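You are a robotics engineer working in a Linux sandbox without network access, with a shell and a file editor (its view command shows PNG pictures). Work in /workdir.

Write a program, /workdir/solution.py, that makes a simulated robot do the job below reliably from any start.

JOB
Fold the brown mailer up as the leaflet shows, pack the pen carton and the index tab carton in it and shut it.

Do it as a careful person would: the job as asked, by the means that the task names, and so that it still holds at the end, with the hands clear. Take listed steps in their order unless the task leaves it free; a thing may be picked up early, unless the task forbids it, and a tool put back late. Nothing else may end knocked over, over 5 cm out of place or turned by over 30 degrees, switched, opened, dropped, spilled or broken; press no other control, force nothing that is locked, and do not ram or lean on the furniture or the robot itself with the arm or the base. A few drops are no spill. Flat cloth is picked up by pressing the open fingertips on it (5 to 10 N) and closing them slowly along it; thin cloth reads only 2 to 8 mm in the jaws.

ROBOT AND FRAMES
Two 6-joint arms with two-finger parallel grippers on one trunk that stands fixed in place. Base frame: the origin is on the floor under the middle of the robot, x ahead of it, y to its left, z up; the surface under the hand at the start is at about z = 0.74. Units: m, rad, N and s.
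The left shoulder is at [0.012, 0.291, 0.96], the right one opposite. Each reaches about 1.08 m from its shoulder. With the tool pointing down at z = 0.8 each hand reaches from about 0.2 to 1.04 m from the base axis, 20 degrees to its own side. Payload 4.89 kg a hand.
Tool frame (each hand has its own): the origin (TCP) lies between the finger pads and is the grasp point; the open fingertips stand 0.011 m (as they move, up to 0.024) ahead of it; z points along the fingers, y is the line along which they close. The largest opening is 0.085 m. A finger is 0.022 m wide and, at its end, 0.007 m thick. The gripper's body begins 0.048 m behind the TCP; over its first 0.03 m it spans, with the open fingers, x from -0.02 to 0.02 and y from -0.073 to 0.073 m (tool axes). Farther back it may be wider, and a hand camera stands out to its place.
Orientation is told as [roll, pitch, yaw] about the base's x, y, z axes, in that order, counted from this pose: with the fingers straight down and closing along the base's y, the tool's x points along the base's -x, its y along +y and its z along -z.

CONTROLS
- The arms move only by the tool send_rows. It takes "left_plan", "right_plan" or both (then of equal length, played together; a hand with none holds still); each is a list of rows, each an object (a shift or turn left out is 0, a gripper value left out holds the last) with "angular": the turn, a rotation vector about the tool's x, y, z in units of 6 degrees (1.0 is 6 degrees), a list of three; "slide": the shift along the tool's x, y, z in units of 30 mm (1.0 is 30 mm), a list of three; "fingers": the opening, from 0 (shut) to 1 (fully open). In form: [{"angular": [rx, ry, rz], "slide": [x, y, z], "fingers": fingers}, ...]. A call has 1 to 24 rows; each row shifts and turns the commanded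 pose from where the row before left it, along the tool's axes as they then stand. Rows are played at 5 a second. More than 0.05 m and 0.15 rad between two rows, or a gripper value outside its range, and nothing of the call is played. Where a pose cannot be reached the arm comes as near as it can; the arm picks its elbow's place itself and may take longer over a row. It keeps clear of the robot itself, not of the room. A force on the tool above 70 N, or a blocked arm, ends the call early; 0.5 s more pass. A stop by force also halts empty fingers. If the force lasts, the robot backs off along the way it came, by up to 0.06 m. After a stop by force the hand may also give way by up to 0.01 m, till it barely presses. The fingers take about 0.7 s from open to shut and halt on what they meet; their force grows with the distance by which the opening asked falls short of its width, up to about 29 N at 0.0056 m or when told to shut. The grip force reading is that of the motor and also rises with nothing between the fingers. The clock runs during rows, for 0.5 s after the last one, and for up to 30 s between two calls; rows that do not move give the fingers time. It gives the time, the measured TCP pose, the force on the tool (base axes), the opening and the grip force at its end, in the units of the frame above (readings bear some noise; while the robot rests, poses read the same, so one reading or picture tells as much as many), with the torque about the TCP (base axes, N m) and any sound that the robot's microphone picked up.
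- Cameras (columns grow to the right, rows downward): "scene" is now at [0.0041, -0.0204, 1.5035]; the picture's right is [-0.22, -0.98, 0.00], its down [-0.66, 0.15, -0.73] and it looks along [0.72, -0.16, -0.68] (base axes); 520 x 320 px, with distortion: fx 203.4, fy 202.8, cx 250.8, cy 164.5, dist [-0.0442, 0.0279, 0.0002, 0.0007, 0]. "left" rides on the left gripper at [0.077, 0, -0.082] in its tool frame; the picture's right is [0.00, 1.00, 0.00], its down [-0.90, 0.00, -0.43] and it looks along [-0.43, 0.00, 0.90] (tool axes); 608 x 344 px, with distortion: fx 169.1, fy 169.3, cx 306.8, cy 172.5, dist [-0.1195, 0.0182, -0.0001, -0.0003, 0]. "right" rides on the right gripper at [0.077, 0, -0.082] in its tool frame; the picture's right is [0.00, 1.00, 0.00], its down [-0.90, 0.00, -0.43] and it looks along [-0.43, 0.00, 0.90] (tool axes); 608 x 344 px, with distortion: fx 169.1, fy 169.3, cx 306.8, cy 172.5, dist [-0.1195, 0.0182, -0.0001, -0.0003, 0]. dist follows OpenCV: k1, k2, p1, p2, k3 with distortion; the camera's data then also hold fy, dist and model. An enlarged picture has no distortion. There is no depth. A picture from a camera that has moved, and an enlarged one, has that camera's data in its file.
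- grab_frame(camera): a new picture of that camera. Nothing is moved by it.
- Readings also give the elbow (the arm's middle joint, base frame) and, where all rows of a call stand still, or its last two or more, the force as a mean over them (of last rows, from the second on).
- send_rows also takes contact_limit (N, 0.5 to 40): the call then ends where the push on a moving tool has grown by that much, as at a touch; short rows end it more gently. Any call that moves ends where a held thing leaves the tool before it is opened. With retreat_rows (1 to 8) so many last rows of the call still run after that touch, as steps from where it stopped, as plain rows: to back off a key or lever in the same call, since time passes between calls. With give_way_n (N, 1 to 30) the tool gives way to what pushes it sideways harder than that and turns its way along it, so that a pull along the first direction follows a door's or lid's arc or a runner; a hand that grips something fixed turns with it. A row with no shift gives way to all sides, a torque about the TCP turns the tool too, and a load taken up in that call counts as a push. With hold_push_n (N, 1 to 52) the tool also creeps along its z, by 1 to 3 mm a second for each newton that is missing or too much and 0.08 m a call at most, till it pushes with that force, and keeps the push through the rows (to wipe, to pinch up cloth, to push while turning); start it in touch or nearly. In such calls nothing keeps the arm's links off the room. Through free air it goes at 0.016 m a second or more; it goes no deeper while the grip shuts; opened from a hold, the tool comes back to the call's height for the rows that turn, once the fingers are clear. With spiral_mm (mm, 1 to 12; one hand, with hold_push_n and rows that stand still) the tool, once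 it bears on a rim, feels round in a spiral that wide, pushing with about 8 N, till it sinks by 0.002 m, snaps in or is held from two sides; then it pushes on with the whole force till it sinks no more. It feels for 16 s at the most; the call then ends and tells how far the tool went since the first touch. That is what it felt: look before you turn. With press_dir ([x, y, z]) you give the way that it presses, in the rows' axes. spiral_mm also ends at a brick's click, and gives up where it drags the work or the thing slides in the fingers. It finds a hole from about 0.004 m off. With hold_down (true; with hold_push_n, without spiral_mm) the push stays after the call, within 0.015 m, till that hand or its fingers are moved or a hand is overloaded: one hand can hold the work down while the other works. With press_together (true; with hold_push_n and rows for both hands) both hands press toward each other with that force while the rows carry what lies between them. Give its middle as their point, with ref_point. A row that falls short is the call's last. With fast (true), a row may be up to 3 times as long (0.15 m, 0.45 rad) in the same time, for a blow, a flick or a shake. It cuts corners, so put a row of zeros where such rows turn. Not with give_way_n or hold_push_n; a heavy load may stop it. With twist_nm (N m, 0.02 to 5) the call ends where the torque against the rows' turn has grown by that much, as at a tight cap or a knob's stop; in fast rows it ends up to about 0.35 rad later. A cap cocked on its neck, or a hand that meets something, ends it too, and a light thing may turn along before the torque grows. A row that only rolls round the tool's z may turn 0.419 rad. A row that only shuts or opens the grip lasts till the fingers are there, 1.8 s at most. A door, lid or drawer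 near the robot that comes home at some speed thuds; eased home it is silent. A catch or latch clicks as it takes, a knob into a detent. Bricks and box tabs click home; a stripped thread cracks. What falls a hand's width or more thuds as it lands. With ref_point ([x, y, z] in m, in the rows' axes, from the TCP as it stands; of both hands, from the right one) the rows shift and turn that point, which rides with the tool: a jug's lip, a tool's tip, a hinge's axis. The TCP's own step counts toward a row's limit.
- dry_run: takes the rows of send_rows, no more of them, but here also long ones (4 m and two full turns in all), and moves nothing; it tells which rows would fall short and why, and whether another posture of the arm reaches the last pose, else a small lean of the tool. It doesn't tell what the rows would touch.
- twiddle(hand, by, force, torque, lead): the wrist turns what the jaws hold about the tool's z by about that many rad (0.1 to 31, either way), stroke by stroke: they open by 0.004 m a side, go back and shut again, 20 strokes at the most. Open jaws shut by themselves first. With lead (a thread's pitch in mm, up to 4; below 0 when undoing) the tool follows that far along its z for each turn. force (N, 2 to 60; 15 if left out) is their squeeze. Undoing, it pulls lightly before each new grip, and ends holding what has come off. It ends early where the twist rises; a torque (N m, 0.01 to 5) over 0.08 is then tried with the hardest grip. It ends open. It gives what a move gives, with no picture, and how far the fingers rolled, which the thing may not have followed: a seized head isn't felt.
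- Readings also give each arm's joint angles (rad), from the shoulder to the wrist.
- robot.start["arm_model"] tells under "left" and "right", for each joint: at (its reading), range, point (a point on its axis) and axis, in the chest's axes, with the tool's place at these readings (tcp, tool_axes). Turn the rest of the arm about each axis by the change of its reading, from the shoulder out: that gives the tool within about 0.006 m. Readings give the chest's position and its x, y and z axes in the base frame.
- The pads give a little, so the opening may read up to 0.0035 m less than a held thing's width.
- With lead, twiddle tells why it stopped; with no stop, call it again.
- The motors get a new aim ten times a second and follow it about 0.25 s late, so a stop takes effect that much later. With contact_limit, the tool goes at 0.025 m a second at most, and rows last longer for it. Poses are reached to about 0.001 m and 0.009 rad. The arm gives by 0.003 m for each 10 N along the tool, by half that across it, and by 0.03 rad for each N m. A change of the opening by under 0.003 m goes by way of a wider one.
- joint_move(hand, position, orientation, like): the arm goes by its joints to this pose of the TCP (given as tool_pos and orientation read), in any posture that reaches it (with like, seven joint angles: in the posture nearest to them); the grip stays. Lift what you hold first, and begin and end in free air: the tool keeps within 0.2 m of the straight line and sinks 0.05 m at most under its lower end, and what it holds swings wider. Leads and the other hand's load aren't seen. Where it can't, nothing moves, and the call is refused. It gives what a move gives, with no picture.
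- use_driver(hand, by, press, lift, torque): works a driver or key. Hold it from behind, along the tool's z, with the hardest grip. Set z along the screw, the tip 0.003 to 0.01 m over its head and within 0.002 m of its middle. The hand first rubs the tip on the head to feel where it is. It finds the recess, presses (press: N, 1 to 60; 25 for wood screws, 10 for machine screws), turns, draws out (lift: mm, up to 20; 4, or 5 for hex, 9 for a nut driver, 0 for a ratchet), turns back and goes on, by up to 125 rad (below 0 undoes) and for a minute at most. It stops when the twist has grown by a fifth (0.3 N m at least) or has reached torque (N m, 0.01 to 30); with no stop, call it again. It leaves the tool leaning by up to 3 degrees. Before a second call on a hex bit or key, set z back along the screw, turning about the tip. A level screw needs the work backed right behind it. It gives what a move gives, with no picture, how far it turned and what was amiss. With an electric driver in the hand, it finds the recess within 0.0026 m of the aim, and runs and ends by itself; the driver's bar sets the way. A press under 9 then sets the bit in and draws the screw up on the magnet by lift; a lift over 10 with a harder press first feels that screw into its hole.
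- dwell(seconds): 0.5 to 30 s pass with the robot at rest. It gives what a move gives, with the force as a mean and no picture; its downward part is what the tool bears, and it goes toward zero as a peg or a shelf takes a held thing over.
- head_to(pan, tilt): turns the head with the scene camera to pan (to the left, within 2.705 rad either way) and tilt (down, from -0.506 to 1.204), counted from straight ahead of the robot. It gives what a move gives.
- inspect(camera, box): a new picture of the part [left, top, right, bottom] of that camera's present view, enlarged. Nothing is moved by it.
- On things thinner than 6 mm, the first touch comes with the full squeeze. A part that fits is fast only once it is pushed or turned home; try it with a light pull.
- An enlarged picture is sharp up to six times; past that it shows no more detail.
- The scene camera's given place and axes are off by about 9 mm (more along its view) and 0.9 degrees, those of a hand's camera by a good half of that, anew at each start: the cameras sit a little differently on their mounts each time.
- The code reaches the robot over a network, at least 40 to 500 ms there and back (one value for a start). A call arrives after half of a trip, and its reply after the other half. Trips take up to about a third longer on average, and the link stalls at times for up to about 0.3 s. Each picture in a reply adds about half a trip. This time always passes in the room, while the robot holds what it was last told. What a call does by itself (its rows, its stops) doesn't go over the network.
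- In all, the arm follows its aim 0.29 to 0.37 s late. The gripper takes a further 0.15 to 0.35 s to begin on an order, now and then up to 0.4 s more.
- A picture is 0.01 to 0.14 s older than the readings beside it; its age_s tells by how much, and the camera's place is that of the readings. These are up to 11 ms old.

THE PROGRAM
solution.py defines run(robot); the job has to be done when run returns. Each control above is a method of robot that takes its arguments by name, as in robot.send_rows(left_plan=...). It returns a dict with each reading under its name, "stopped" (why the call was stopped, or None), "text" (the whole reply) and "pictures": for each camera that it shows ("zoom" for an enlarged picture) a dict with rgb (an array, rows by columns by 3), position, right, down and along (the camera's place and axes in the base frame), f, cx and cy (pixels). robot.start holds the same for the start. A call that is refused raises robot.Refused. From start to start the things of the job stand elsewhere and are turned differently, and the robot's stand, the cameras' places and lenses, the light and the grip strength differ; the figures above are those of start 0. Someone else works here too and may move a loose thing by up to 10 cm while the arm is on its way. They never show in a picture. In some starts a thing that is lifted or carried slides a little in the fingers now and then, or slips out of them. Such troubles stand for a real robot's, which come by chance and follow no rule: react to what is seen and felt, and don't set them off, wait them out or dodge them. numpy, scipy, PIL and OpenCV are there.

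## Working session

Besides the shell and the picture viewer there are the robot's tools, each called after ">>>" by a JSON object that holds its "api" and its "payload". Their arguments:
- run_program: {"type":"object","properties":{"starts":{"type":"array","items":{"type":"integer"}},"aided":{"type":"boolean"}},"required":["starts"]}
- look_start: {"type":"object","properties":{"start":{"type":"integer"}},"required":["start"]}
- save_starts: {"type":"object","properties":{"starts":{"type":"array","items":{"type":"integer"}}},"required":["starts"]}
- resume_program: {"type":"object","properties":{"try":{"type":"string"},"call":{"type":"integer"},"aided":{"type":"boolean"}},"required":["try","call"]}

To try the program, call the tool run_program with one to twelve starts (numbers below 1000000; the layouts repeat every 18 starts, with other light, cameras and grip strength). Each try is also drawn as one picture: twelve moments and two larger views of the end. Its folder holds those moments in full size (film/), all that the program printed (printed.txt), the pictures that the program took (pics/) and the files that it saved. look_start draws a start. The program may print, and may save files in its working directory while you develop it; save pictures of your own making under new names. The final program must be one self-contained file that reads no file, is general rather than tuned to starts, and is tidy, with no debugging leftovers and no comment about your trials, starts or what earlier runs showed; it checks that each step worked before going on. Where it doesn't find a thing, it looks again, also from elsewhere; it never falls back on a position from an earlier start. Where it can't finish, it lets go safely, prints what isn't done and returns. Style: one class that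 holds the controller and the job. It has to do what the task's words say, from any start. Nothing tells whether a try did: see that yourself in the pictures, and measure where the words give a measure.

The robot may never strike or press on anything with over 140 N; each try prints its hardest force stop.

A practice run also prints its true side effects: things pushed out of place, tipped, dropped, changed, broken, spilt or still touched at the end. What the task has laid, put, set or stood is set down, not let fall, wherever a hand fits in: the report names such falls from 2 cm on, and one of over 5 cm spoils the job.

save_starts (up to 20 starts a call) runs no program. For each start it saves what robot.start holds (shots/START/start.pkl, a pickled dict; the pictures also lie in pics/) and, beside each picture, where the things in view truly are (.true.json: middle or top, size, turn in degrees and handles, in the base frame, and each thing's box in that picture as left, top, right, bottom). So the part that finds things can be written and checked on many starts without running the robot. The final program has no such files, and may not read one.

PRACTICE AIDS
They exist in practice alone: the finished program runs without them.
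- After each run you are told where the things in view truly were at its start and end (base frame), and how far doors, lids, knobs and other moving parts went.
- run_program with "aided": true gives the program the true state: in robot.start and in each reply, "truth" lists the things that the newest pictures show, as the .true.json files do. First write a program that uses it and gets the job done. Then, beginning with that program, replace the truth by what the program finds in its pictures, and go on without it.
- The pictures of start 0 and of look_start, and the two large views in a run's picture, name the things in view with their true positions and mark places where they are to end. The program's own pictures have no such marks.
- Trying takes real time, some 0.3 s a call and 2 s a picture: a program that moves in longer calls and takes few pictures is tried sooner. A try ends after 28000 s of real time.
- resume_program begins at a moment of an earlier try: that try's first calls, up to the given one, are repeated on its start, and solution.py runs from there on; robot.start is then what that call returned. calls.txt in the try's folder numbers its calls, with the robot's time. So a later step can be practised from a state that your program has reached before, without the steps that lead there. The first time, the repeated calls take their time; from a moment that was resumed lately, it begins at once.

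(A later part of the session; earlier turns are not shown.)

>>> {"api": "run_program", "payload": {"starts": [0,1,5,13], "aided": true}}

```text
start 0: the program ran to its end; ended at 235 s after 132 calls; force stops 0; side effects: order box front is still touched; order box right side is still touched; order box right inner is still touched; picture: runs/036_start0/film.png
truly, at the start (base frame, m): brown mailer middle [0.826, -0.365, 0.741], turned 74.0 degrees; pen carton middle [0.766, 0.045, 0.749], turned -124.0 degrees; brown mailer inside top [0.823, -0.364, 0.743], turned 74.0 degrees; index tab carton middle [0.954, -0.038, 0.749], turned -12.0 degrees; brown mailer left lid wing middle [0.636, -0.418, 0.741], turned to 0.0 degrees (shut 90.0, open 0.0); brown mailer left back ear middle [0.715, -0.451, 0.741], turned to 0.0 degrees (shut 90.0, open 0.0); brown mailer lid middle [0.666, -0.318, 0.741], turned to -0.0 degrees (shut 90.0, open 0.0); figure six block middle [0.73, 0.182, 0.765], turned -93.0 degrees; brown mailer tuck flap middle [0.59, -0.296, 0.741], turned to -0.0 degrees (shut 90.0, open 0.0); brown mailer back wall middle [0.745, -0.341, 0.741], turned to -0.0 degrees (shut 90.0, open 0.0); brown mailer left outer wall middle [0.791, -0.484, 0.741], turned to -0.0 degrees (shut 90.0, open 0.0); brown mailer left wall top middle [0.782, -0.517, 0.741], turned to 0.0 degrees (shut 90.0, open 0.0); brown mailer left inner wall middle [0.772, -0.549, 0.741], turned to 0.0 degrees (shut 90.0, open 0.0); figure two block middle [0.72, 0.272, 0.765], turned -84.0 degrees; figure three block middle [0.84, 0.157, 0.765], turned -85.0 degrees; brown mailer right lid wing middle [0.695, -0.218, 0.741], turned to 0.0 degrees (shut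 90.0, open 0.0)
truly, at the end (base frame, m): brown mailer middle [0.667, -0.31, 0.743], turned -106.0 degrees; pen carton middle [0.766, 0.045, 0.749], turned -124.0 degrees; brown mailer inside top [0.671, -0.311, 0.744], turned -106.0 degrees; index tab carton middle [0.954, -0.038, 0.749], turned -12.0 degrees; brown mailer right inner wall middle [0.645, -0.389, 0.779], turned to 119.9 degrees (shut 90.0, open 0.0); brown mailer right outer wall middle [0.642, -0.399, 0.774], turned to 90.0 degrees (shut 90.0, open 0.0); brown mailer right wall top middle [0.644, -0.397, 0.806], turned to 48.3 degrees (shut 90.0, open 0.0); brown mailer right back ear middle [0.681, -0.407, 0.777], turned to 89.5 degrees (shut 90.0, open 0.0); brown mailer right front ear middle [0.611, -0.387, 0.775], turned to 89.6 degrees (shut 90.0, open 0.0); brown mailer front wall middle [0.613, -0.294, 0.774], turned to 84.6 degrees (shut 90.0, open 0.0); brown mailer left front ear middle [0.645, -0.185, 0.773], turned to 0.6 degrees (shut 90.0, open 0.0); brown mailer back wall middle [0.728, -0.327, 0.771], turned to 73.4 degrees (shut 90.0, open 0.0); brown mailer left outer wall middle [0.701, -0.19, 0.743], turned to 0.4 degrees (shut 90.0, open 0.0); brown mailer right lid wing middle [0.724, -0.434, 0.85], turned to 0.5 degrees (shut 90.0, open 0.0); brown mailer left wall top middle [0.71, -0.158, 0.743], turned to -0.1 degrees (shut 90.0, open 0.0); brown mailer lid middle [0.753, -0.334, 0.849], turned to 0.0 degrees (shut 90.0, open 0.0)
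truly, parts that move: brown mailer left lid wing turns from 90 (shut) to 0 (open) degrees: 0 at the start, 0 to 0.2 on the way, 0.2 at the end; brown mailer left back ear turns from 90 (shut) to 0 (open) degrees: 0 at the start, -7.3 to 0.2 on the way, -0.7 at the end; brown mailer lid turns from 90 (shut) to 0 (open) degrees: -0 at the start, -1 to 4.2 on the way, 0 at the end; brown mailer tuck flap turns from 90 (shut) to 0 (open) degrees: -0 at the start, -0 to -0 on the way, 0 at the end; brown mailer back wall turns from 90 (shut) to 0 (open) degrees: -0 at the start, -0.5 to 138.4 on the way, 73.4 at the end; brown mailer left outer wall turns from 90 (shut) to 0 (open) degrees: -0 at the start, -0.1 to 0.4 on the way, 0.4 at the end; brown mailer left wall top turns from 90 (shut) to 0 (open) degrees: 0 at the start, -0.1 to 0 on the way, -0.1 at the end; brown mailer left inner wall turns from 90 (shut) to 0 (open) degrees: 0 at the start, 0 to 0.1 on the way, 0.1 at the end
Stopped: the right wall hasn't clicked home. Not done: folding the side walls, packing the cartons, folding the lid's flaps, shutting the lid.

start 1: the program ran to its end; ended at 236 s after 122 calls; force stops 0; side effects: order box front is still touched; order box right side is still touched; order box right inner is still touched; picture: runs/036_start1/film.png
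truly, at the start (base frame, m): brown mailer middle [0.798, -0.484, 0.741], turned -21.0 degrees; pen carton middle [0.942, -0.133, 0.749], turned -63.0 degrees; brown mailer inside top [0.799, -0.48, 0.743], turned -21.0 degrees; index tab carton middle [0.656, -0.248, 0.749], turned 139.0 degrees; brown mailer left front ear middle [0.662, -0.52, 0.741], turned to -0.0 degrees (shut 90.0, open 0.0); brown mailer left inner wall middle [0.62, -0.415, 0.741], turned to 0.0 degrees (shut 90.0, open 0.0); brown mailer left wall top middle [0.651, -0.427, 0.741], turned to 0.0 degrees (shut 90.0, open 0.0); brown mailer left outer wall middle [0.683, -0.439, 0.741], turned to -0.0 degrees (shut 90.0, open 0.0); brown mailer front wall middle [0.767, -0.563, 0.741], turned to 0.0 degrees (shut 90.0, open 0.0); figure eight block middle [0.665, 0.392, 0.765], turned -95.0 degrees; brown mailer left back ear middle [0.722, -0.365, 0.741], turned to 0.0 degrees (shut 90.0, open 0.0); word block middle [0.67, 0.282, 0.765], turned -92.0 degrees; brown mailer back wall middle [0.829, -0.405, 0.741], turned to -0.0 degrees (shut 90.0, open 0.0); brown mailer right front ear middle [0.874, -0.603, 0.741], turned to -0.0 degrees (shut 90.0, open 0.0); brown mailer left lid wing middle [0.762, -0.29, 0.741], turned to 0.0 degrees (shut 90.0, open 0.0); figure two block middle [0.67, 0.172, 0.765], turned -84.0 degrees
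truly, at the end (base frame, m): brown mailer middle [0.619, -0.364, 0.742], turned -105.0 degrees; pen carton middle [0.942, -0.133, 0.749], turned -63.0 degrees; brown mailer inside top [0.623, -0.365, 0.744], turned -105.0 degrees; index tab carton middle [0.661, -0.059, 0.749], turned 140.0 degrees; brown mailer right inner wall middle [0.597, -0.446, 0.778], turned to 120.7 degrees (shut 90.0, open 0.0); brown mailer right outer wall middle [0.595, -0.454, 0.773], turned to 90.2 degrees (shut 90.0, open 0.0); brown mailer right wall top middle [0.596, -0.452, 0.805], turned to 52.9 degrees (shut 90.0, open 0.0); brown mailer right back ear middle [0.634, -0.462, 0.776], turned to 89.7 degrees (shut 90.0, open 0.0); brown mailer right front ear middle [0.564, -0.443, 0.774], turned to 89.7 degrees (shut 90.0, open 0.0); brown mailer front wall middle [0.565, -0.35, 0.773], turned to 85.6 degrees (shut 90.0, open 0.0); brown mailer left front ear middle [0.595, -0.24, 0.772], turned to 0.6 degrees (shut 90.0, open 0.0); brown mailer left outer wall middle [0.651, -0.245, 0.743], turned to 0.6 degrees (shut 90.0, open 0.0); brown mailer back wall middle [0.68, -0.381, 0.771], turned to 73.9 degrees (shut 90.0, open 0.0); brown mailer right lid wing middle [0.676, -0.488, 0.85], turned to 0.3 degrees (shut 90.0, open 0.0); brown mailer left wall top middle [0.66, -0.212, 0.743], turned to 0.0 degrees (shut 90.0, open 0.0); brown mailer left back ear middle [0.709, -0.271, 0.769], turned to -0.9 degrees (shut 90.0, open 0.0)
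truly, parts that move: brown mailer left front ear turns from 90 (shut) to 0 (open) degrees: -0 at the start, -0 to 0.7 on the way, 0.6 at the end; brown mailer left inner wall turns from 90 (shut) to 0 (open) degrees: 0 at the start, 0 to 0 on the way, -0 at the end; brown mailer left wall top turns from 90 (shut) to 0 (open) degrees: 0 at the start, 0 to 0 on the way, 0 at the end; brown mailer left outer wall turns from 90 (shut) to 0 (open) degrees: -0 at the start, -0 to 0.7 on the way, 0.6 at the end; brown mailer front wall turns from 90 (shut) to 0 (open) degrees: 0 at the start, -3.4 to 119.8 on the way, 85.6 at the end; brown mailer left back ear turns from 90 (shut) to 0 (open) degrees: 0 at the start, -8.4 to 0.1 on the way, -0.9 at the end; brown mailer back wall turns from 90 (shut) to 0 (open) degrees: -0 at the start, -0.4 to 139 on the way, 73.9 at the end; brown mailer right front ear turns from 90 (shut) to 0 (open) degrees: -0 at the start, -0 to 155.4 on the way, 89.7 at the end
Stopped: the right wall hasn't clicked home. Not done: folding the side walls, packing the cartons, folding the lid's flaps, shutting the lid.

start 5: the program ran to its end; ended at 124 s after 77 calls; force stops 0; side effects: order box is still touched; picture: runs/036_start5/film.png
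truly, at the start (base frame, m): brown mailer middle [0.814, -0.382, 0.741], turned -82.0 degrees; pen carton middle [0.851, -0.066, 0.749], turned 43.0 degrees; brown mailer inside top [0.818, -0.382, 0.743], turned -82.0 degrees; index tab carton middle [1.039, -0.155, 0.749], turned -86.0 degrees; figure six block middle [0.78, 0.082, 0.765], turned -93.0 degrees; figure two block middle [0.77, 0.172, 0.765], turned -84.0 degrees; figure three block middle [0.89, 0.057, 0.765], turned -85.0 degrees; word block middle [0.77, 0.282, 0.765], turned -92.0 degrees; brown mailer left inner wall middle [0.787, -0.193, 0.741], turned to 0.0 degrees (shut 90.0, open 0.0); brown mailer right front ear middle [0.747, -0.506, 0.741], turned to -0.0 degrees (shut 90.0, open 0.0); brown mailer front wall middle [0.73, -0.394, 0.741], turned to 0.0 degrees (shut 90.0, open 0.0); brown mailer left wall top middle [0.792, -0.226, 0.741], turned to 0.0 degrees (shut 90.0, open 0.0); grooved post middle [1.0, 0.049, 0.798], turned -180.0 degrees; grooved post middle [1.0, 0.101, 0.798], turned -180.0 degrees; sign foot middle [0.9, 0.28, 0.771], turned -90.0 degrees; brown mailer left front ear middle [0.715, -0.281, 0.741], turned to -0.0 degrees (shut 90.0, open 0.0)
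truly, at the end (base frame, m): brown mailer middle [0.723, -0.274, 0.741], turned -105.0 degrees; pen carton middle [0.821, -0.039, 0.749], turned -18.0 degrees; brown mailer inside top [0.726, -0.275, 0.743], turned -105.0 degrees; index tab carton middle [1.039, -0.155, 0.749], turned -86.0 degrees; brown mailer front wall middle [0.641, -0.252, 0.742], turned to 0.9 degrees (shut 90.0, open 0.0); brown mailer right outer wall middle [0.69, -0.394, 0.741], turned to 0.0 degrees (shut 90.0, open 0.0); brown mailer right back ear middle [0.773, -0.405, 0.742], turned to 0.1 degrees (shut 90.0, open 0.0); brown mailer right wall top middle [0.682, -0.426, 0.742], turned to 0.2 degrees (shut 90.0, open 0.0); brown mailer back wall middle [0.804, -0.296, 0.741], turned to -0.0 degrees (shut 90.0, open 0.0); brown mailer right front ear middle [0.613, -0.362, 0.742], turned to 0.1 degrees (shut 90.0, open 0.0); brown mailer left front ear middle [0.672, -0.143, 0.742], turned to 0.1 degrees (shut 90.0, open 0.0); brown mailer left outer wall middle [0.755, -0.154, 0.742], turned to 0.0 degrees (shut 90.0, open 0.0); brown mailer right inner wall middle [0.673, -0.459, 0.742], turned to 0.2 degrees (shut 90.0, open 0.0); brown mailer left wall top middle [0.764, -0.122, 0.742], turned to -0.0 degrees (shut 90.0, open 0.0); brown mailer left back ear middle [0.832, -0.186, 0.742], turned to 0.0 degrees (shut 90.0, open 0.0); brown mailer right lid wing middle [0.857, -0.419, 0.742], turned to 1.3 degrees (shut 90.0, open 0.0)
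truly, parts that move: brown mailer left inner wall turns from 90 (shut) to 0 (open) degrees: 0 at the start, 0 to 0 on the way, -0 at the end; brown mailer right front ear turns from 90 (shut) to 0 (open) degrees: -0 at the start, -0 to 0.1 on the way, 0.1 at the end; brown mailer front wall turns from 90 (shut) to 0 (open) degrees: 0 at the start, -3.1 to 1 on the way, 0.9 at the end; brown mailer left wall top turns from 90 (shut) to 0 (open) degrees: 0 at the start, 0 to 0 on the way, -0 at the end; brown mailer left front ear turns from 90 (shut) to 0 (open) degrees: -0 at the start, -0 to 0.1 on the way, 0.1 at the end; brown mailer back wall turns from 90 (shut) to 0 (open) degrees: -0 at the start, -0.4 to 3.1 on the way, -0 at the end; brown mailer left outer wall turns from 90 (shut) to 0 (open) degrees: -0 at the start, -0 to -0 on the way, 0 at the end; brown mailer left back ear turns from 90 (shut) to 0 (open) degrees: 0 at the start, 0 to 0 on the way, 0 at the end
Stopped: the right arm fell 17 mm short. Not done: folding the back wall, folding the front wall, folding the side walls, packing the cartons, folding the lid's flaps, shutting the lid.

start 13: the program ran to its end; ended at 163 s after 104 calls; force stops 0; side effects: order box front is still touched; order box right side is still touched; order box right inner is still touched; picture: runs/036_start13/film.png
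truly, at the start (base frame, m): brown mailer middle [0.749, -0.268, 0.741], turned -38.0 degrees; pen carton middle [0.692, 0.023, 0.749], turned -109.0 degrees; brown mailer inside top [0.751, -0.265, 0.743], turned -38.0 degrees; index tab carton middle [0.867, 0.056, 0.749], turned -45.0 degrees; figure six block middle [0.68, 0.182, 0.765], turned -93.0 degrees; figure two block middle [0.67, 0.272, 0.765], turned -84.0 degrees; brown mailer left front ear middle [0.608, -0.265, 0.741], turned to -0.0 degrees (shut 90.0, open 0.0); brown mailer front wall middle [0.697, -0.335, 0.741], turned to 0.0 degrees (shut 90.0, open 0.0); figure three block middle [0.79, 0.157, 0.765], turned -85.0 degrees; word block middle [0.67, 0.382, 0.765], turned -92.0 degrees; brown mailer left outer wall middle [0.65, -0.193, 0.741], turned to -0.0 degrees (shut 90.0, open 0.0); brown mailer left wall top middle [0.624, -0.172, 0.741], turned to 0.0 degrees (shut 90.0, open 0.0); brown mailer left inner wall middle [0.597, -0.152, 0.741], turned to 0.0 degrees (shut 90.0, open 0.0); brown mailer left back ear middle [0.709, -0.133, 0.741], turned to 0.0 degrees (shut 90.0, open 0.0); brown mailer right front ear middle [0.788, -0.404, 0.741], turned to -0.0 degrees (shut 90.0, open 0.0); grooved post middle [0.9, 0.149, 0.798], turned -180.0 degrees
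truly, at the end (base frame, m): brown mailer middle [0.619, -0.314, 0.743], turned -105.0 degrees; pen carton middle [0.692, 0.023, 0.749], turned -109.0 degrees; brown mailer inside top [0.623, -0.315, 0.744], turned -105.0 degrees; index tab carton middle [0.867, 0.056, 0.749], turned -45.0 degrees; brown mailer right inner wall middle [0.599, -0.39, 0.78], turned to 117.6 degrees (shut 90.0, open 0.0); brown mailer right outer wall middle [0.595, -0.404, 0.774], turned to 89.9 degrees (shut 90.0, open 0.0); brown mailer right wall top middle [0.596, -0.402, 0.806], turned to 43.7 degrees (shut 90.0, open 0.0); brown mailer right back ear middle [0.635, -0.411, 0.777], turned to 89.4 degrees (shut 90.0, open 0.0); brown mailer right front ear middle [0.564, -0.392, 0.775], turned to 89.5 degrees (shut 90.0, open 0.0); brown mailer front wall middle [0.565, -0.299, 0.774], turned to 84.5 degrees (shut 90.0, open 0.0); brown mailer left front ear middle [0.595, -0.189, 0.773], turned to 0.6 degrees (shut 90.0, open 0.0); brown mailer back wall middle [0.681, -0.33, 0.77], turned to 72.5 degrees (shut 90.0, open 0.0); brown mailer left outer wall middle [0.652, -0.194, 0.743], turned to 0.4 degrees (shut 90.0, open 0.0); brown mailer right lid wing middle [0.679, -0.438, 0.849], turned to 0.3 degrees (shut 90.0, open 0.0); brown mailer left wall top middle [0.66, -0.161, 0.743], turned to 0.0 degrees (shut 90.0, open 0.0); brown mailer lid middle [0.706, -0.338, 0.849], turned to 0.0 degrees (shut 90.0, open 0.0)
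truly, parts that move: brown mailer left front ear turns from 90 (shut) to 0 (open) degrees: -0 at the start, -0 to 0.6 on the way, 0.6 at the end; brown mailer front wall turns from 90 (shut) to 0 (open) degrees: 0 at the start, -3.4 to 119.4 on the way, 84.5 at the end; brown mailer left outer wall turns from 90 (shut) to 0 (open) degrees: -0 at the start, -0 to 0.4 on the way, 0.4 at the end; brown mailer left wall top turns from 90 (shut) to 0 (open) degrees: 0 at the start, 0 to 0 on the way, 0 at the end; brown mailer left inner wall turns from 90 (shut) to 0 (open) degrees: 0 at the start, 0 to 0 on the way, 0 at the end; brown mailer left back ear turns from 90 (shut) to 0 (open) degrees: 0 at the start, -8.6 to 0 on the way, -1 at the end; brown mailer right front ear turns from 90 (shut) to 0 (open) degrees: -0 at the start, -0 to 152.4 on the way, 89.5 at the end; brown mailer right outer wall turns from 90 (shut) to 0 (open) degrees: -0 at the start, -0 to 89.9 on the way, 89.9 at the end
Stopped: the right wall hasn't clicked home. Not done: folding the side walls, packing the cartons, folding the lid's flaps, shutting the lid.
```

```bash
cd /workdir; cat runs/036_start0/log.txt; tail -22 runs/036_start5/log.txt
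```

```text
MARK survey call 0 real 0
[1 3s] look_round:632 L e-0.5,0.9,-0.9 F1 w85.5 R e-1.3,1.7,0.3 F0 w85.0  
[5 8s] look_round:632 L e-0.1,0.3,-0.5 F1 w85.5 R e-0.7,-0.7,1.1 F0 w85.0  
[9 14s] look_round:632 L e-2.2,0.4,-0.2 F2 w85.5 R e-0.6,1.2,0.3 F0 w85.0  
  SEE[12] survey:650 pen ok 0/138 131/131 (764,45,57) err -1.9 0.3 1.1 | 
  SEE[12] survey:650 ind ok 0/90 81/90 (953,-37,-12) err -1.4 0.6 0.2 | 
  SEE[12] g:1344 mai ok 0/90 81/90 (826,-366,74) err -0.4 -0.2 0.3 | 
edge 639.5
MARK make_room call 12 real 40
[13 22s] make_room:1227 L e-0.7,1.9,-0.4 F1 w85.5  
  SEE[16] bring_to_edge:790 mai ok 445/535 (826,-365,74) err -0.5 -0.2 0.2 | 
[17 30s] drag:812 R e1.4,1.2,-1.1 F2 w0.0  
  SEE[20] bring_to_edge:790 mai ok 384/539 (810,-356,74) err -0.6 0.2 0.2 | 
[21 37s] bring_to_edge:795 R e1.3,-1.0,2.7 F4 w0.0  
[22 40s] bring_to_edge:795 R e-0.8,-0.3,-1.0 F1 w0.0  
  SEE[25] bring_to_edge:790 mai ok 372/570 372/570 (769,-358,53) err -0.8 0.3 0.3 | 
[26 47s] bring_to_edge:795 R e0.8,-1.5,2.9 F6 w0.0  
[27 52s] bring_to_edge:795 R e-0.6,-2.9,0.2 F1 w0.0  
  SEE[30] bring_to_edge:790 mai ok 344/483 (772,-450,6) err -0.8 -0.2 0.1 | 
[31 58s] drag:812 R e-0.9,-1.3,-0.9 F1 w0.0  
  SEE[34] bring_to_edge:790 mai ok 357/570 357/570 (765,-417,6) err -0.5 0.0 0.2 | 
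[35 65s] bring_to_edge:795 R e-0.5,-1.3,0.1 F1 w0.0  
[36 67s] bring_to_edge:795 R e1.0,-0.9,-1.8 F1 w0.0  
  SEE[39] bring_to_edge:790 mai ok 303/486 303/486 (731,-464,-21) err -0.8 0.1 -0.0 | 
[40 74s] drag:812 R e-0.1,-2.1,-0.9 F1 w0.0  
  SEE[43] bring_to_edge:790 mai ok 383/555 383/555 (764,-412,-20) err -0.3 -0.3 0.4 | 
[44 82s] bring_to_edge:795 R e-0.5,-1.8,0.1 F3 w0.0  
[45 85s] bring_to_edge:795 R e-2.5,-1.3,-1.2 F1 w0.0  
  SEE[48] bring_to_edge:790 mai ok 403/587 403/587 (693,-356,-46) err -1.2 -0.3 0.2 | 
[49 91s] drag:812 R e1.0,-2.5,-0.1 F1 w0.0  
  SEE[52] bring_to_edge:790 mai ok 428/546 (729,-332,-47) err -0.6 -0.5 0.2 | 
[53 98s] bring_to_edge:795 R e0.2,-1.2,0.1 F1 w0.0  
[54 100s] bring_to_edge:795 R e-1.1,-1.5,-1.8 F0 w0.0  
  SEE[57] bring_to_edge:790 mai ok 388/479 (674,-330,-74) err -0.7 -0.6 0.4 | 
[58 107s] bring_to_edge:795 R e2.2,-2.1,-0.0 F0 w0.0  
[59 111s] bring_to_edge:795 R e0.7,-2.1,-0.4 F1 w0.0  
  SEE[62] bring_to_edge:790 mai ok 297/470 297/470 (678,-345,-94) err -0.1 -1.6 0.4 | 
[63 116s] drag:812 R e1.2,-1.8,-1.1 F1 w0.0  
  SEE[66] bring_to_edge:790 mai ok 364/561 364/561 (670,-326,-94) err -0.6 -1.1 0.3 | 
MARK raise_back_wall call 66 real 285
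[67 122s] raise_back_wall:979 L e1.3,-0.3,0.2 F1 w36.3 R e0.2,-2.5,-0.7 F2 w0.0  
[68 124s] take_front_wall:951 L e-1.0,-0.3,-1.4 F1 w36.3  
  SEE[71] take_front_wall:952 mai ok 392/872 392/872 (671,-326,-94) err 0.0 -1.2 0.3 | 
[72 126s] take_front_wall:954 L e-0.6,0.1,-0.6 F1 w36.3  
[73 127s] take_front_wall:955 L e0.3,0.1,-0.2 F2 w36.3  
[74 129s] take_front_wall:956 L e0.3,0.1,-0.1 F1 w2.9  
[75 130s] take_front_wall:957 L e0.4,-0.3,0.1 F1 w2.9  
[76 131s] carry:939 L e-0.9,-0.0,0.0 F1 w2.9  
  SEE[79] raise_back_wall:983 mai ok 359/786 359/786 (668,-310,-106) err 0.0 -0.7 0.1 | 
[80 134s] raise_back_wall:984 L e-0.1,0.2,-0.7 F1 w3.4 R e0.8,-1.8,-0.7 F1 w0.0 fw=-4 
[81 135s] raise_back_wall:986 R e0.0,-3.0,-1.2 F0 w0.0  
[82 136s] raise_back_wall:987 L e0.2,0.1,-0.3 F1 w2.8 bw=2 fw=2 
[83 138s] raise_back_wall:988 L e0.4,0.5,-0.3 F1 w36.0  
[84 139s] raise_back_wall:989 L e-0.0,-0.7,0.0 F1 w36.0  
  SEE[87] raise_back_wall:991 mai ok 240/772 (669,-308,-106) err 1.4 -1.3 0.4 tilt5 back=12(2) lid=-3(1) | 
[88 144s] raise_back_wall:992 L e1.9,0.6,7.5 F14 w85.7 l=4 bw=6 
[89 150s] raise_back_wall:995 L e1.3,0.8,7.7 F13 w85.7 R e1.4,-1.0,0.4 F5 w0.0 lbe=-3 l=1 bw=136 rbe=-3 
[90 151s] raise_back_wall:995 L e0.9,0.7,7.7 F14 w85.7 R e2.6,-1.8,2.3 F8 w0.0 lbe=-6 bw=138 rbe=-6 
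[92 161s] raise_back_wall:997 L e0.6,0.5,7.3 F13 w85.7 R e0.2,-0.9,-0.7 F0 w0.0 lbe=-1 bw=104 rbe=-1 
[93 164s] raise_back_wall:999 L e0.6,0.5,7.3 F14 w85.7 R e-0.4,-0.9,-1.2 F1 w0.0 bw=80 
[94 168s] raise_back_wall:1001 L e1.8,2.8,0.9 F1 w85.1 R e0.4,-1.3,-1.4 F1 w0.0  
  SEE[97] raise_back_wall:1005 mai ok 406/559 (666,-307,-106) err -0.1 -0.4 0.1 back=79(80) lid=2(0) | 
MARK raise_front_wall call 97 real 405
[98 172s] take_front_wall:951 L e0.8,0.3,0.6 F1 w35.7  
  SEE[101] take_front_wall:952 mai ok 459/795 459/795 (666,-307,-106) err -0.1 -0.2 0.2 back=79(80) lid=2(0) | 
[102 174s] take_front_wall:954 L e0.8,0.1,0.0 F0 w35.7  
[103 176s] take_front_wall:955 L e1.1,0.8,0.2 F1 w35.7  
[104 177s] take_front_wall:956 L e1.1,0.8,0.0 F1 w2.9 fw=-0 
[105 178s] take_front_wall:957 L e0.8,0.2,0.1 F0 w2.9  
[106 183s] raise_front_wall:1013 L e-0.1,0.3,-0.2 F1 w2.9 bw=75 fw=114 
[108 190s] raise_front_wall:1015 L e0.4,0.8,1.0 F1 w2.9 fw=86 
  SEE[111] raise_front_wall:1018 mai ok 314/450 (667,-306,-106) err 0.0 -0.4 0.1 tilt1 back=74(75) lid=1(0) front=86(86) | 
MARK fold_sides call 111 real 464
[112 195s] fold_ear:1033 R e1.0,-1.0,-0.2 F1 w0.0 bw=72 rbe=148 
[114 199s] fold_ear:1036 R e2.6,-0.7,-1.4 F1 w0.0 rbe=83 
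[115 204s] fold_ear:1033 R e2.4,-0.3,-1.4 F2 w0.0 rfe=150 
[117 209s] fold_ear:1036 R e0.8,-0.7,-3.0 F1 w0.0 rfe=86 
  SEE[120] fold_side:1087 mai ok 320/521 (666,-307,-106) err 0.0 -0.8 0.2 tilt1 back=70(71) lid=1(0) | 
[121 214s] roll_side_wall:1060 R e-0.2,-1.1,-1.4 F1 w0.0 row=7 riw=3 rwt=4 
[122 218s] roll_side_wall:1061 R e1.0,-0.1,-0.7 F1 w43.9 bw=70 row=84 rbe=87 rfe=89 riw=5 rwt=6 
[123 221s] roll_side_wall:1062 R e1.7,0.1,-0.7 F2 w44.5 row=90 rbe=98 riw=29 rwt=65 
[124 224s] roll_side_wall:1063 L e0.8,-2.3,1.5 F11 w2.7 R e-1.0,4.5,0.5 F16 w47.0 rbe=89 riw=108 rwt=39 
[125 226s] press_side_wall_home:1073 L e0.8,-3.1,1.3 F13 w3.4 R e-1.0,3.1,1.0 F14 w23.2 riw=119 rwt=44 
[126 228s] press_side_wall_home:1074 L e0.7,-2.3,-0.2 F13 w2.6 R e-1.0,2.8,6.1 F21 w20.9 rwt=45 
[127 229s] press_side_wall_home:1075 L e0.5,-2.3,-0.3 F14 w3.3 R e-0.2,4.3,6.3 F24 w25.2 rwt=41 
[128 232s] press_side_wall_home:1077 L e0.3,-2.3,-0.7 F15 w3.3 R e0.4,6.1,23.1 F60 w31.1 bw=72 riw=113 
[129 234s] press_side_wall_home:1081 L e0.7,-2.3,1.8 F10 w3.3 R e-0.7,2.2,-0.1 F10 w21.2 riw=119 rwt=46 
line 1342, in g
    try: f()
         ~^^
  File "solution.py", line 1099, in fold_sides
    self.fold_side(RIGHT)
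    ~~~~~~~~~~~~~~^^^^^^^
  File "solution.py", line 1089, in fold_side
    self.check(self.press_side_wall_home(side), f"the {NAME[side]} wall hasn't clicked home")
    ~~~~~~~~~~^^^^^^^^^^^^^^^^^^^^^^^^^^^^^^^^^^^^^^^^^^^^^^^^^^^^^^^^^^^^^^^^^^^^^^^^^^^^^^^
  File "solution.py", line 609, in check
    raise Setback(otherwise)
<run_path>.Setback: the right wall hasn't clicked home


END real 615
[61 100s] carry:939 L e-0.2,-0.3,-0.2 F1 w2.8  
  SEE[64] raise_back_wall:983 mai ok 368/860 368/860 (716,-287,-106) err -0.8 0.1 0.2 | 
[65 104s] raise_back_wall:984 L e-0.2,-0.1,-1.2 F2 w2.8 R e-2.6,1.3,-3.8 F1 w0.0 fw=-3 
[66 106s] raise_back_wall:986 L e-1.9,2.9,-1.3 F10 w2.8 R e-2.6,-1.5,-3.1 F10 w0.0  
[67 107s] raise_back_wall:987 L e-1.1,2.2,-1.1 F6 w3.4 R e-3.1,-0.7,-3.3 F7 w0.0 fw=1 bw=3 l=3 rlw=6 
[68 109s] raise_back_wall:988 L e-0.5,0.4,0.1 F1 w35.9 l=2 rlw=0 
[69 110s] raise_back_wall:989 L e0.6,0.2,-0.6 F1 w35.9  
  SEE[72] raise_back_wall:991 mai ok 281/786 (716,-280,-104) err 0.3 0.3 -0.0 tilt3 back=10(2) lid=-4(2) | 
[73 117s] raise_back_wall:992 L e-0.1,0.3,7.5 F12 w85.3 bw=-0 l=0 
[74 123s] raise_back_wall:995 L e-0.1,0.3,7.5 F13 w85.3 R e-7.3,-2.5,-15.3 F1 w0.0  
ll
    self.move(RIGHT, *slowly(25, *[behind(fold, fold) for fold in np.linspace(12, 144, 25)]))
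    ~~~~~~~~~^^^^^^^^^^^^^^^^^^^^^^^^^^^^^^^^^^^^^^^^^^^^^^^^^^^^^^^^^^^^^^^^^^^^^^^^^^^^^^^^
  File "solution.py", line 589, in move
    return self.move_both({side: waypoints}, **how)
           ~~~~~~~~~~~~~~^^^^^^^^^^^^^^^^^^^^^^^^^^
  File "solution.py", line 584, in move_both
    raise Setback(f"the {NAME[side]} arm fell {short:.0f} mm short")
<run_path>.Setback: the right arm fell 17 mm short


END real 286
```

View /workdir/runs/036_start0/film.png

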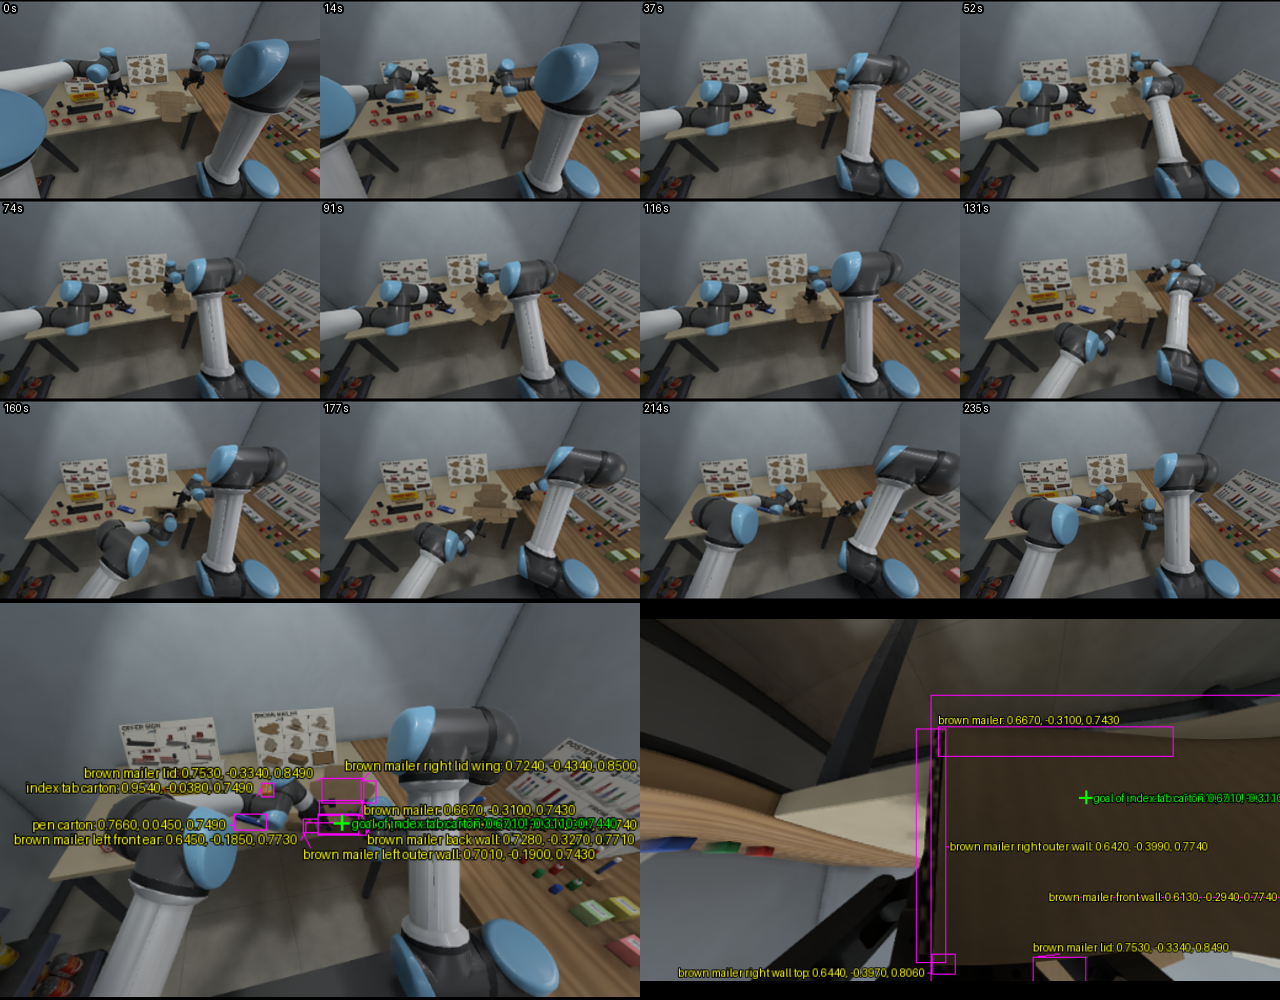

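```bash
cd /workdir; for r in 011 012 013 014 015; do echo == $r; grep -h "bw=\|back wall\|bw " runs/${r}_start5/*.txt | cut -c1-170 | head -24; done; ls runs/011_start5
```

```text
== 011
== 012
== 013
== 014
== 015
calls.txt
film
film.png
log.txt
pics
printed.txt
solution.py
```

```bash
cd /workdir; cat my/e6.py | head -70; sed -n '/MARK make_room/,/MARK raise_back/p' runs/036_start1/log.txt | cut -c1-130 | grep -v "^\[" 
```

```text
EDGE=0.68
def run(robot):
    b=setup(robot); h='left'
    def RT(side,lean): return frame(V(-S(side),-C(side)*S(lean),-C(side)*C(lean)),x=V(-1,0,0))
    up=(11,0,0); low=(11,0,0)
    HH=lambda a,**k:H(1,a,X=40,t=36,**k)
    p,R,g=HH(0,g=36,back=60)
    b.mv(h,(p+[-0.03,0.05,0.2],R,g),(p,R,g)); b.mv(h,HH(0,g=36,back=1),step=0.02)
    b.mv(h,HH(0),wait=4,sync=False); b.st(h)
    carry(h,EDGE+0.040,-0.28,-106); b.pic('right'); tpose(b)
    b.go(left=[HH(-8,dz=14)],right=[at(M(110,238,110),RT(56,0),0,up),at(M(100,238,23),RT(56,0),0,up)]); b.pic('right'); print(b.T.get('brown mailer tuck flap')); b.st(h)
    b.mv('right',at(M(60,238,22),RT(56,0),0,up),step=0.02)
    b.mv(h,HH(-2,dz=2),astep=0.03); b.mv(h,HH(-2,dz=2,g=36),wait=2); b.mv(h,HH(0,g=36,back=55))
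    b.pic('right'); tpose(b); print(b.T.get('brown mailer tuck flap')); mark('under')
    Rl=frame(V(0,S(58),-C(58)),x=V(0,-1,0))
    b.mv('left',(b.cmd[h][0]+[0,0,.06],),at(M(-20,-60,50),Rl,85,low),at(M(-20,-20,10),Rl,85,low))
    b.mv('left',at(M(-20,-20,-5),Rl,85,low),step=0.004,sync=False,wait=1); b.st('left'); tpose(b)
    K=dict(sync=False,step=0.025,astep=0.14); h='right'
    def arc(a):
        t=np.interp(a,[0,70,110],[184,184,50]); d=np.interp(a,[0,60,70],[11,10,8])
        side=np.interp(a,[0,50,80,110],[56,56,30,20]); lean=np.interp(a,[0,50,80,110,135],[0,0,30,15,0])
        return at(M(np.interp(a,[70,110],[60,40]),54+t*C(a)+d*S(a),1.5+t*S(a)-d*C(a)),RT(side,lean),0,up)
    for A in (range(12,31,6),range(36,61,6),range(65,81,5),range(85,111,5),range(115,136,5)):
        b.mv(h,*[arc(a) for a in A],**K); b.pic(h); b.st(h,A[-1]); print(b.F('left'))
    for i in range(2): b.dwell(10); b.st(h)
    R=arc(110)[1]
    b.mv(h,*[at(M(40,54+50*C(a)+8*S(a),1.5+50*S(a)-8*C(a)),R,0,up) for a in (120,105,95)],**K); b.st(h); mark('bw')
MARK make_room call 12 real 43
  SEE[17] pick:843 ind ok 76/90 (657,-248,-41) err 1.0 0.2 0.5 | 
  SEE[27] park:867 ind ok 70/90 (661,-58,-40) err -0.2 0.5 -0.2 | 
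  SEE[30] bring_to_edge:790 mai NO 117/559 117/559 (799,-483,-21) err 0.8 0.8 -0.2 | 
  SEE[34] search:696 mai ok 573/588 (799,-483,-21) err 0.8 0.7 0.2 | 
  SEE[39] bring_to_edge:790 mai ok 446/576 (685,-340,-69) err 0.3 0.4 0.1 | 
  SEE[44] bring_to_edge:790 mai ok 352/468 (694,-358,-88) err 0.3 0.5 0.2 | 
  SEE[48] bring_to_edge:790 mai ok 397/579 397/580 (653,-374,-88) err 0.7 0.5 -0.1 | 
  SEE[52] bring_to_edge:790 mai ok 391/583 391/583 (634,-382,-88) err 0.6 0.7 0.1 | 
  SEE[56] bring_to_edge:790 mai ok 385/585 385/585 (624,-386,-88) err 0.4 0.6 0.1 | 
MARK raise_back_wall call 56 real 213
```

```bash
cd /workdir; for r in 011 012 013 016 019; do echo == $r; cut -c1-190 runs/${r}_start5/log.txt | grep -i "bw\|back" | tail -14; done
```

```text
== 011
== 012
== 013
== 016
== 019
[4] 40 r [ 653.4 -449.3  821.6] e [  1.3   8.6 -13.6] F [-0.2, 0.1, -0.3] w36.0/0 fw=84 rfe=85 rbe=81 bw=70
[6] 90 r [ 696.7 -368.4  866. ] e [  2.9   8.2 -16.5] F [-0.1, 0.4, 0.4] w36.0/0 fw=84 rfe=85 rbe=81 bw=70
[8] 45 r [ 707.6 -334.4  843. ] e [  4.3   7.3 -17.8] F [-0.3, 0.6, -0.1] w36.0/0 fw=84 rfe=85 rbe=81 bw=70
[10] 90 r [ 709.8 -323.   814.6] e [  3.4   7.3 -17.8] F [-0.5, -0.5, 0.9] w36.0/0 fw=84 rfe=85 rbe=81 bw=70
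[12] 45 r [ 710.4 -320.8  794.5] e [  3.4   7.2 -17.7] F [0.2, 0.1, -0.6] w36.0/0 fw=84 rfe=85 rbe=81 bw=70
[14] 26 r [ 711.2 -318.   773. ] e [  2.9   5.5 -18.1] F [0.0, 0.2, 0.6] w36.0/0 fw=84 rfe=85 rbe=81 bw=70
[15]  r [ 708.3 -326.9  774.5] e [  2.8   6.6 -17.5] F [0.5, 0.5, -0.6] w36.0/0 fw=84 rfe=85 rbe=81 bw=70
[17]  r [ 708.3 -327.   774.4] e [  2.8   6.5 -17.6] F [0.5, -0.3, 0.7] w7.9/0 fw=84 rfe=85 rbe=81 bw=70
[20]  r [ 708.3 -327.   774.4] e [  2.8   6.5 -17.6] F [-0.4, -0.4, -0.9] w36.1/0 fw=84 rfe=85 rbe=81 bw=70
```

```bash
cd /workdir; cut -c1-200 runs/011_start5/log.txt | tail -32; echo; cut -c1-200 runs/022_start5/log.txt | tail -32; cat my/e10.py | head -60
```

```text
  pose [ 813.7 -382.2  740. ] -81.9 tilt 0
[5] press r [ 813.9 -382.8  753.4] e [0.  0.  3.3] F [-0.9, 0.5, 6.4] 
[6]  r [ 785.2 -382.9  753.8] e [ 1.3 -0.1  3.7] F [1.9, -0.1, 5.7] 
  pose [ 791.2 -383.6  740. ] -82.0 tilt 0
[7]  r [ 784.1 -382.8  753.6] e [0.2 0.  3.5] F [0.3, 0.3, 5.4] 
  pose [ 791.4 -383.6  740. ] -82.2 tilt 0
[0.04, 0.07, 0.16]
[8]  r [ 784.1 -382.8  753.7] e [0.2 0.  1.6] F [0.3, 1.1, 2.8] 
  pose [ 791.8 -383.6  740. ] -82.0 tilt 0
[0.0, 0.0, -0.06]
[9]  r [ 784.8 -382.9  752.8] e [ 0.9 -0.1  6.7] F [-0.7, -0.5, 12.8] 
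  pose [ 791.6 -383.6  740. ] -82.2 tilt 0
[-0.02, 0.06, 0.32]
[10]  r [ 736.  -280.   752.9] e [ 3.5 -1.8  6.8] F [3.3, -4.0, 12.3] 
  pose [ 754.2 -327.   740. ] -89.0 tilt 0
  stopped: stopped in row 3 (right hand): the held thing left the tool; the commanded pose is now the measured one
[11]  r [ 726.5 -247.3  753.7] e [0. 0. 0.] F [-1.2, 0.6, 3.7] 
  pose [ 747.  -306.8  740. ] -90.0 tilt 0
  pose [ 747.2 -307.2  740. ] -89.8 tilt 0

  pose [ 719.  -282.8  740. ] -106.1 tilt 1
[2]  r [ 694.2 -368.7  786.1] e [-0.3 -1.4  0. ] F [1.7, 2.7, 1.3] w9.1/34 riw=124 rwt=55 row=90 rfe=90 rbe=90 fw=84 bw=75
[3] 18 r [ 694.1 -368.7  785.7] e [-0.4 -1.4  3.6] F [-1.7, 3.1, 10.7] w9.1/33 riw=123 rwt=56 row=90 rfe=90 rbe=90 fw=84 bw=76
[4] 14 r [ 694.2 -368.7  785.6] e [-0.3 -1.4  7.5] F [-4.1, 4.0, 18.0] w9.1/34 riw=123 rwt=57 row=90 rfe=90 rbe=90 fw=84 bw=76
[5] 10 r [ 694.4 -368.9  785.6] e [-0.1 -1.6 11.5] F [-6.2, 6.1, 27.4] w9.1/33 riw=122 rwt=57 row=90 rfe=90 rbe=90 fw=84 bw=77
[6] 6 r [ 694.7 -368.9  785.4] e [ 0.2 -1.6 15.3] F [-8.9, 3.5, 36.0] w9.1/34 riw=122 rwt=58 row=90 rfe=90 rbe=90 fw=84 bw=78
[8]  r [ 694.7 -368.9  785.4] e [ 0.2 -1.6 15.3] F [-8.9, 3.5, 36.0] w9.1/34 riw=121 rwt=58 row=90 rfe=90 rbe=90 fw=84 bw=78
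[10]  r [ 695.4 -367.8  785.8] e [ 0.9 -0.5 15.7] F [0.3, 0.9, 0.6] w30.4/0 riw=116 rwt=50 row=90 rfe=90 rbe=90 fw=84 bw=80
def run(robot):
    b=setup(robot); h='right'; s=1
    def Q(X,z,l=32,g=10,Y=28): return at(M(s*X,Y,z),RW(s,0,l),g)
    b.mv(h,Q(89,26,g=30),sync=False); b.st(h)
    b.mv(h,Q(89.5,26,g=9),wait=4,sync=False); b.pic('left'); b.st(h)
    for z in (20,16,12,8,4):
        b.mv(h,Q(89.5,z,g=9),sync=False,step=.002); b.st(h,z)
    b.pic('left'); b.pic(h); b.st(h)
    b.mv(h,Q(89.5,16,g=9),sync=False);b.st(h)
    b.mv(h,Q(89.5,26,g=40),wait=4,sync=False); b.pic('left'); b.st(h)
```

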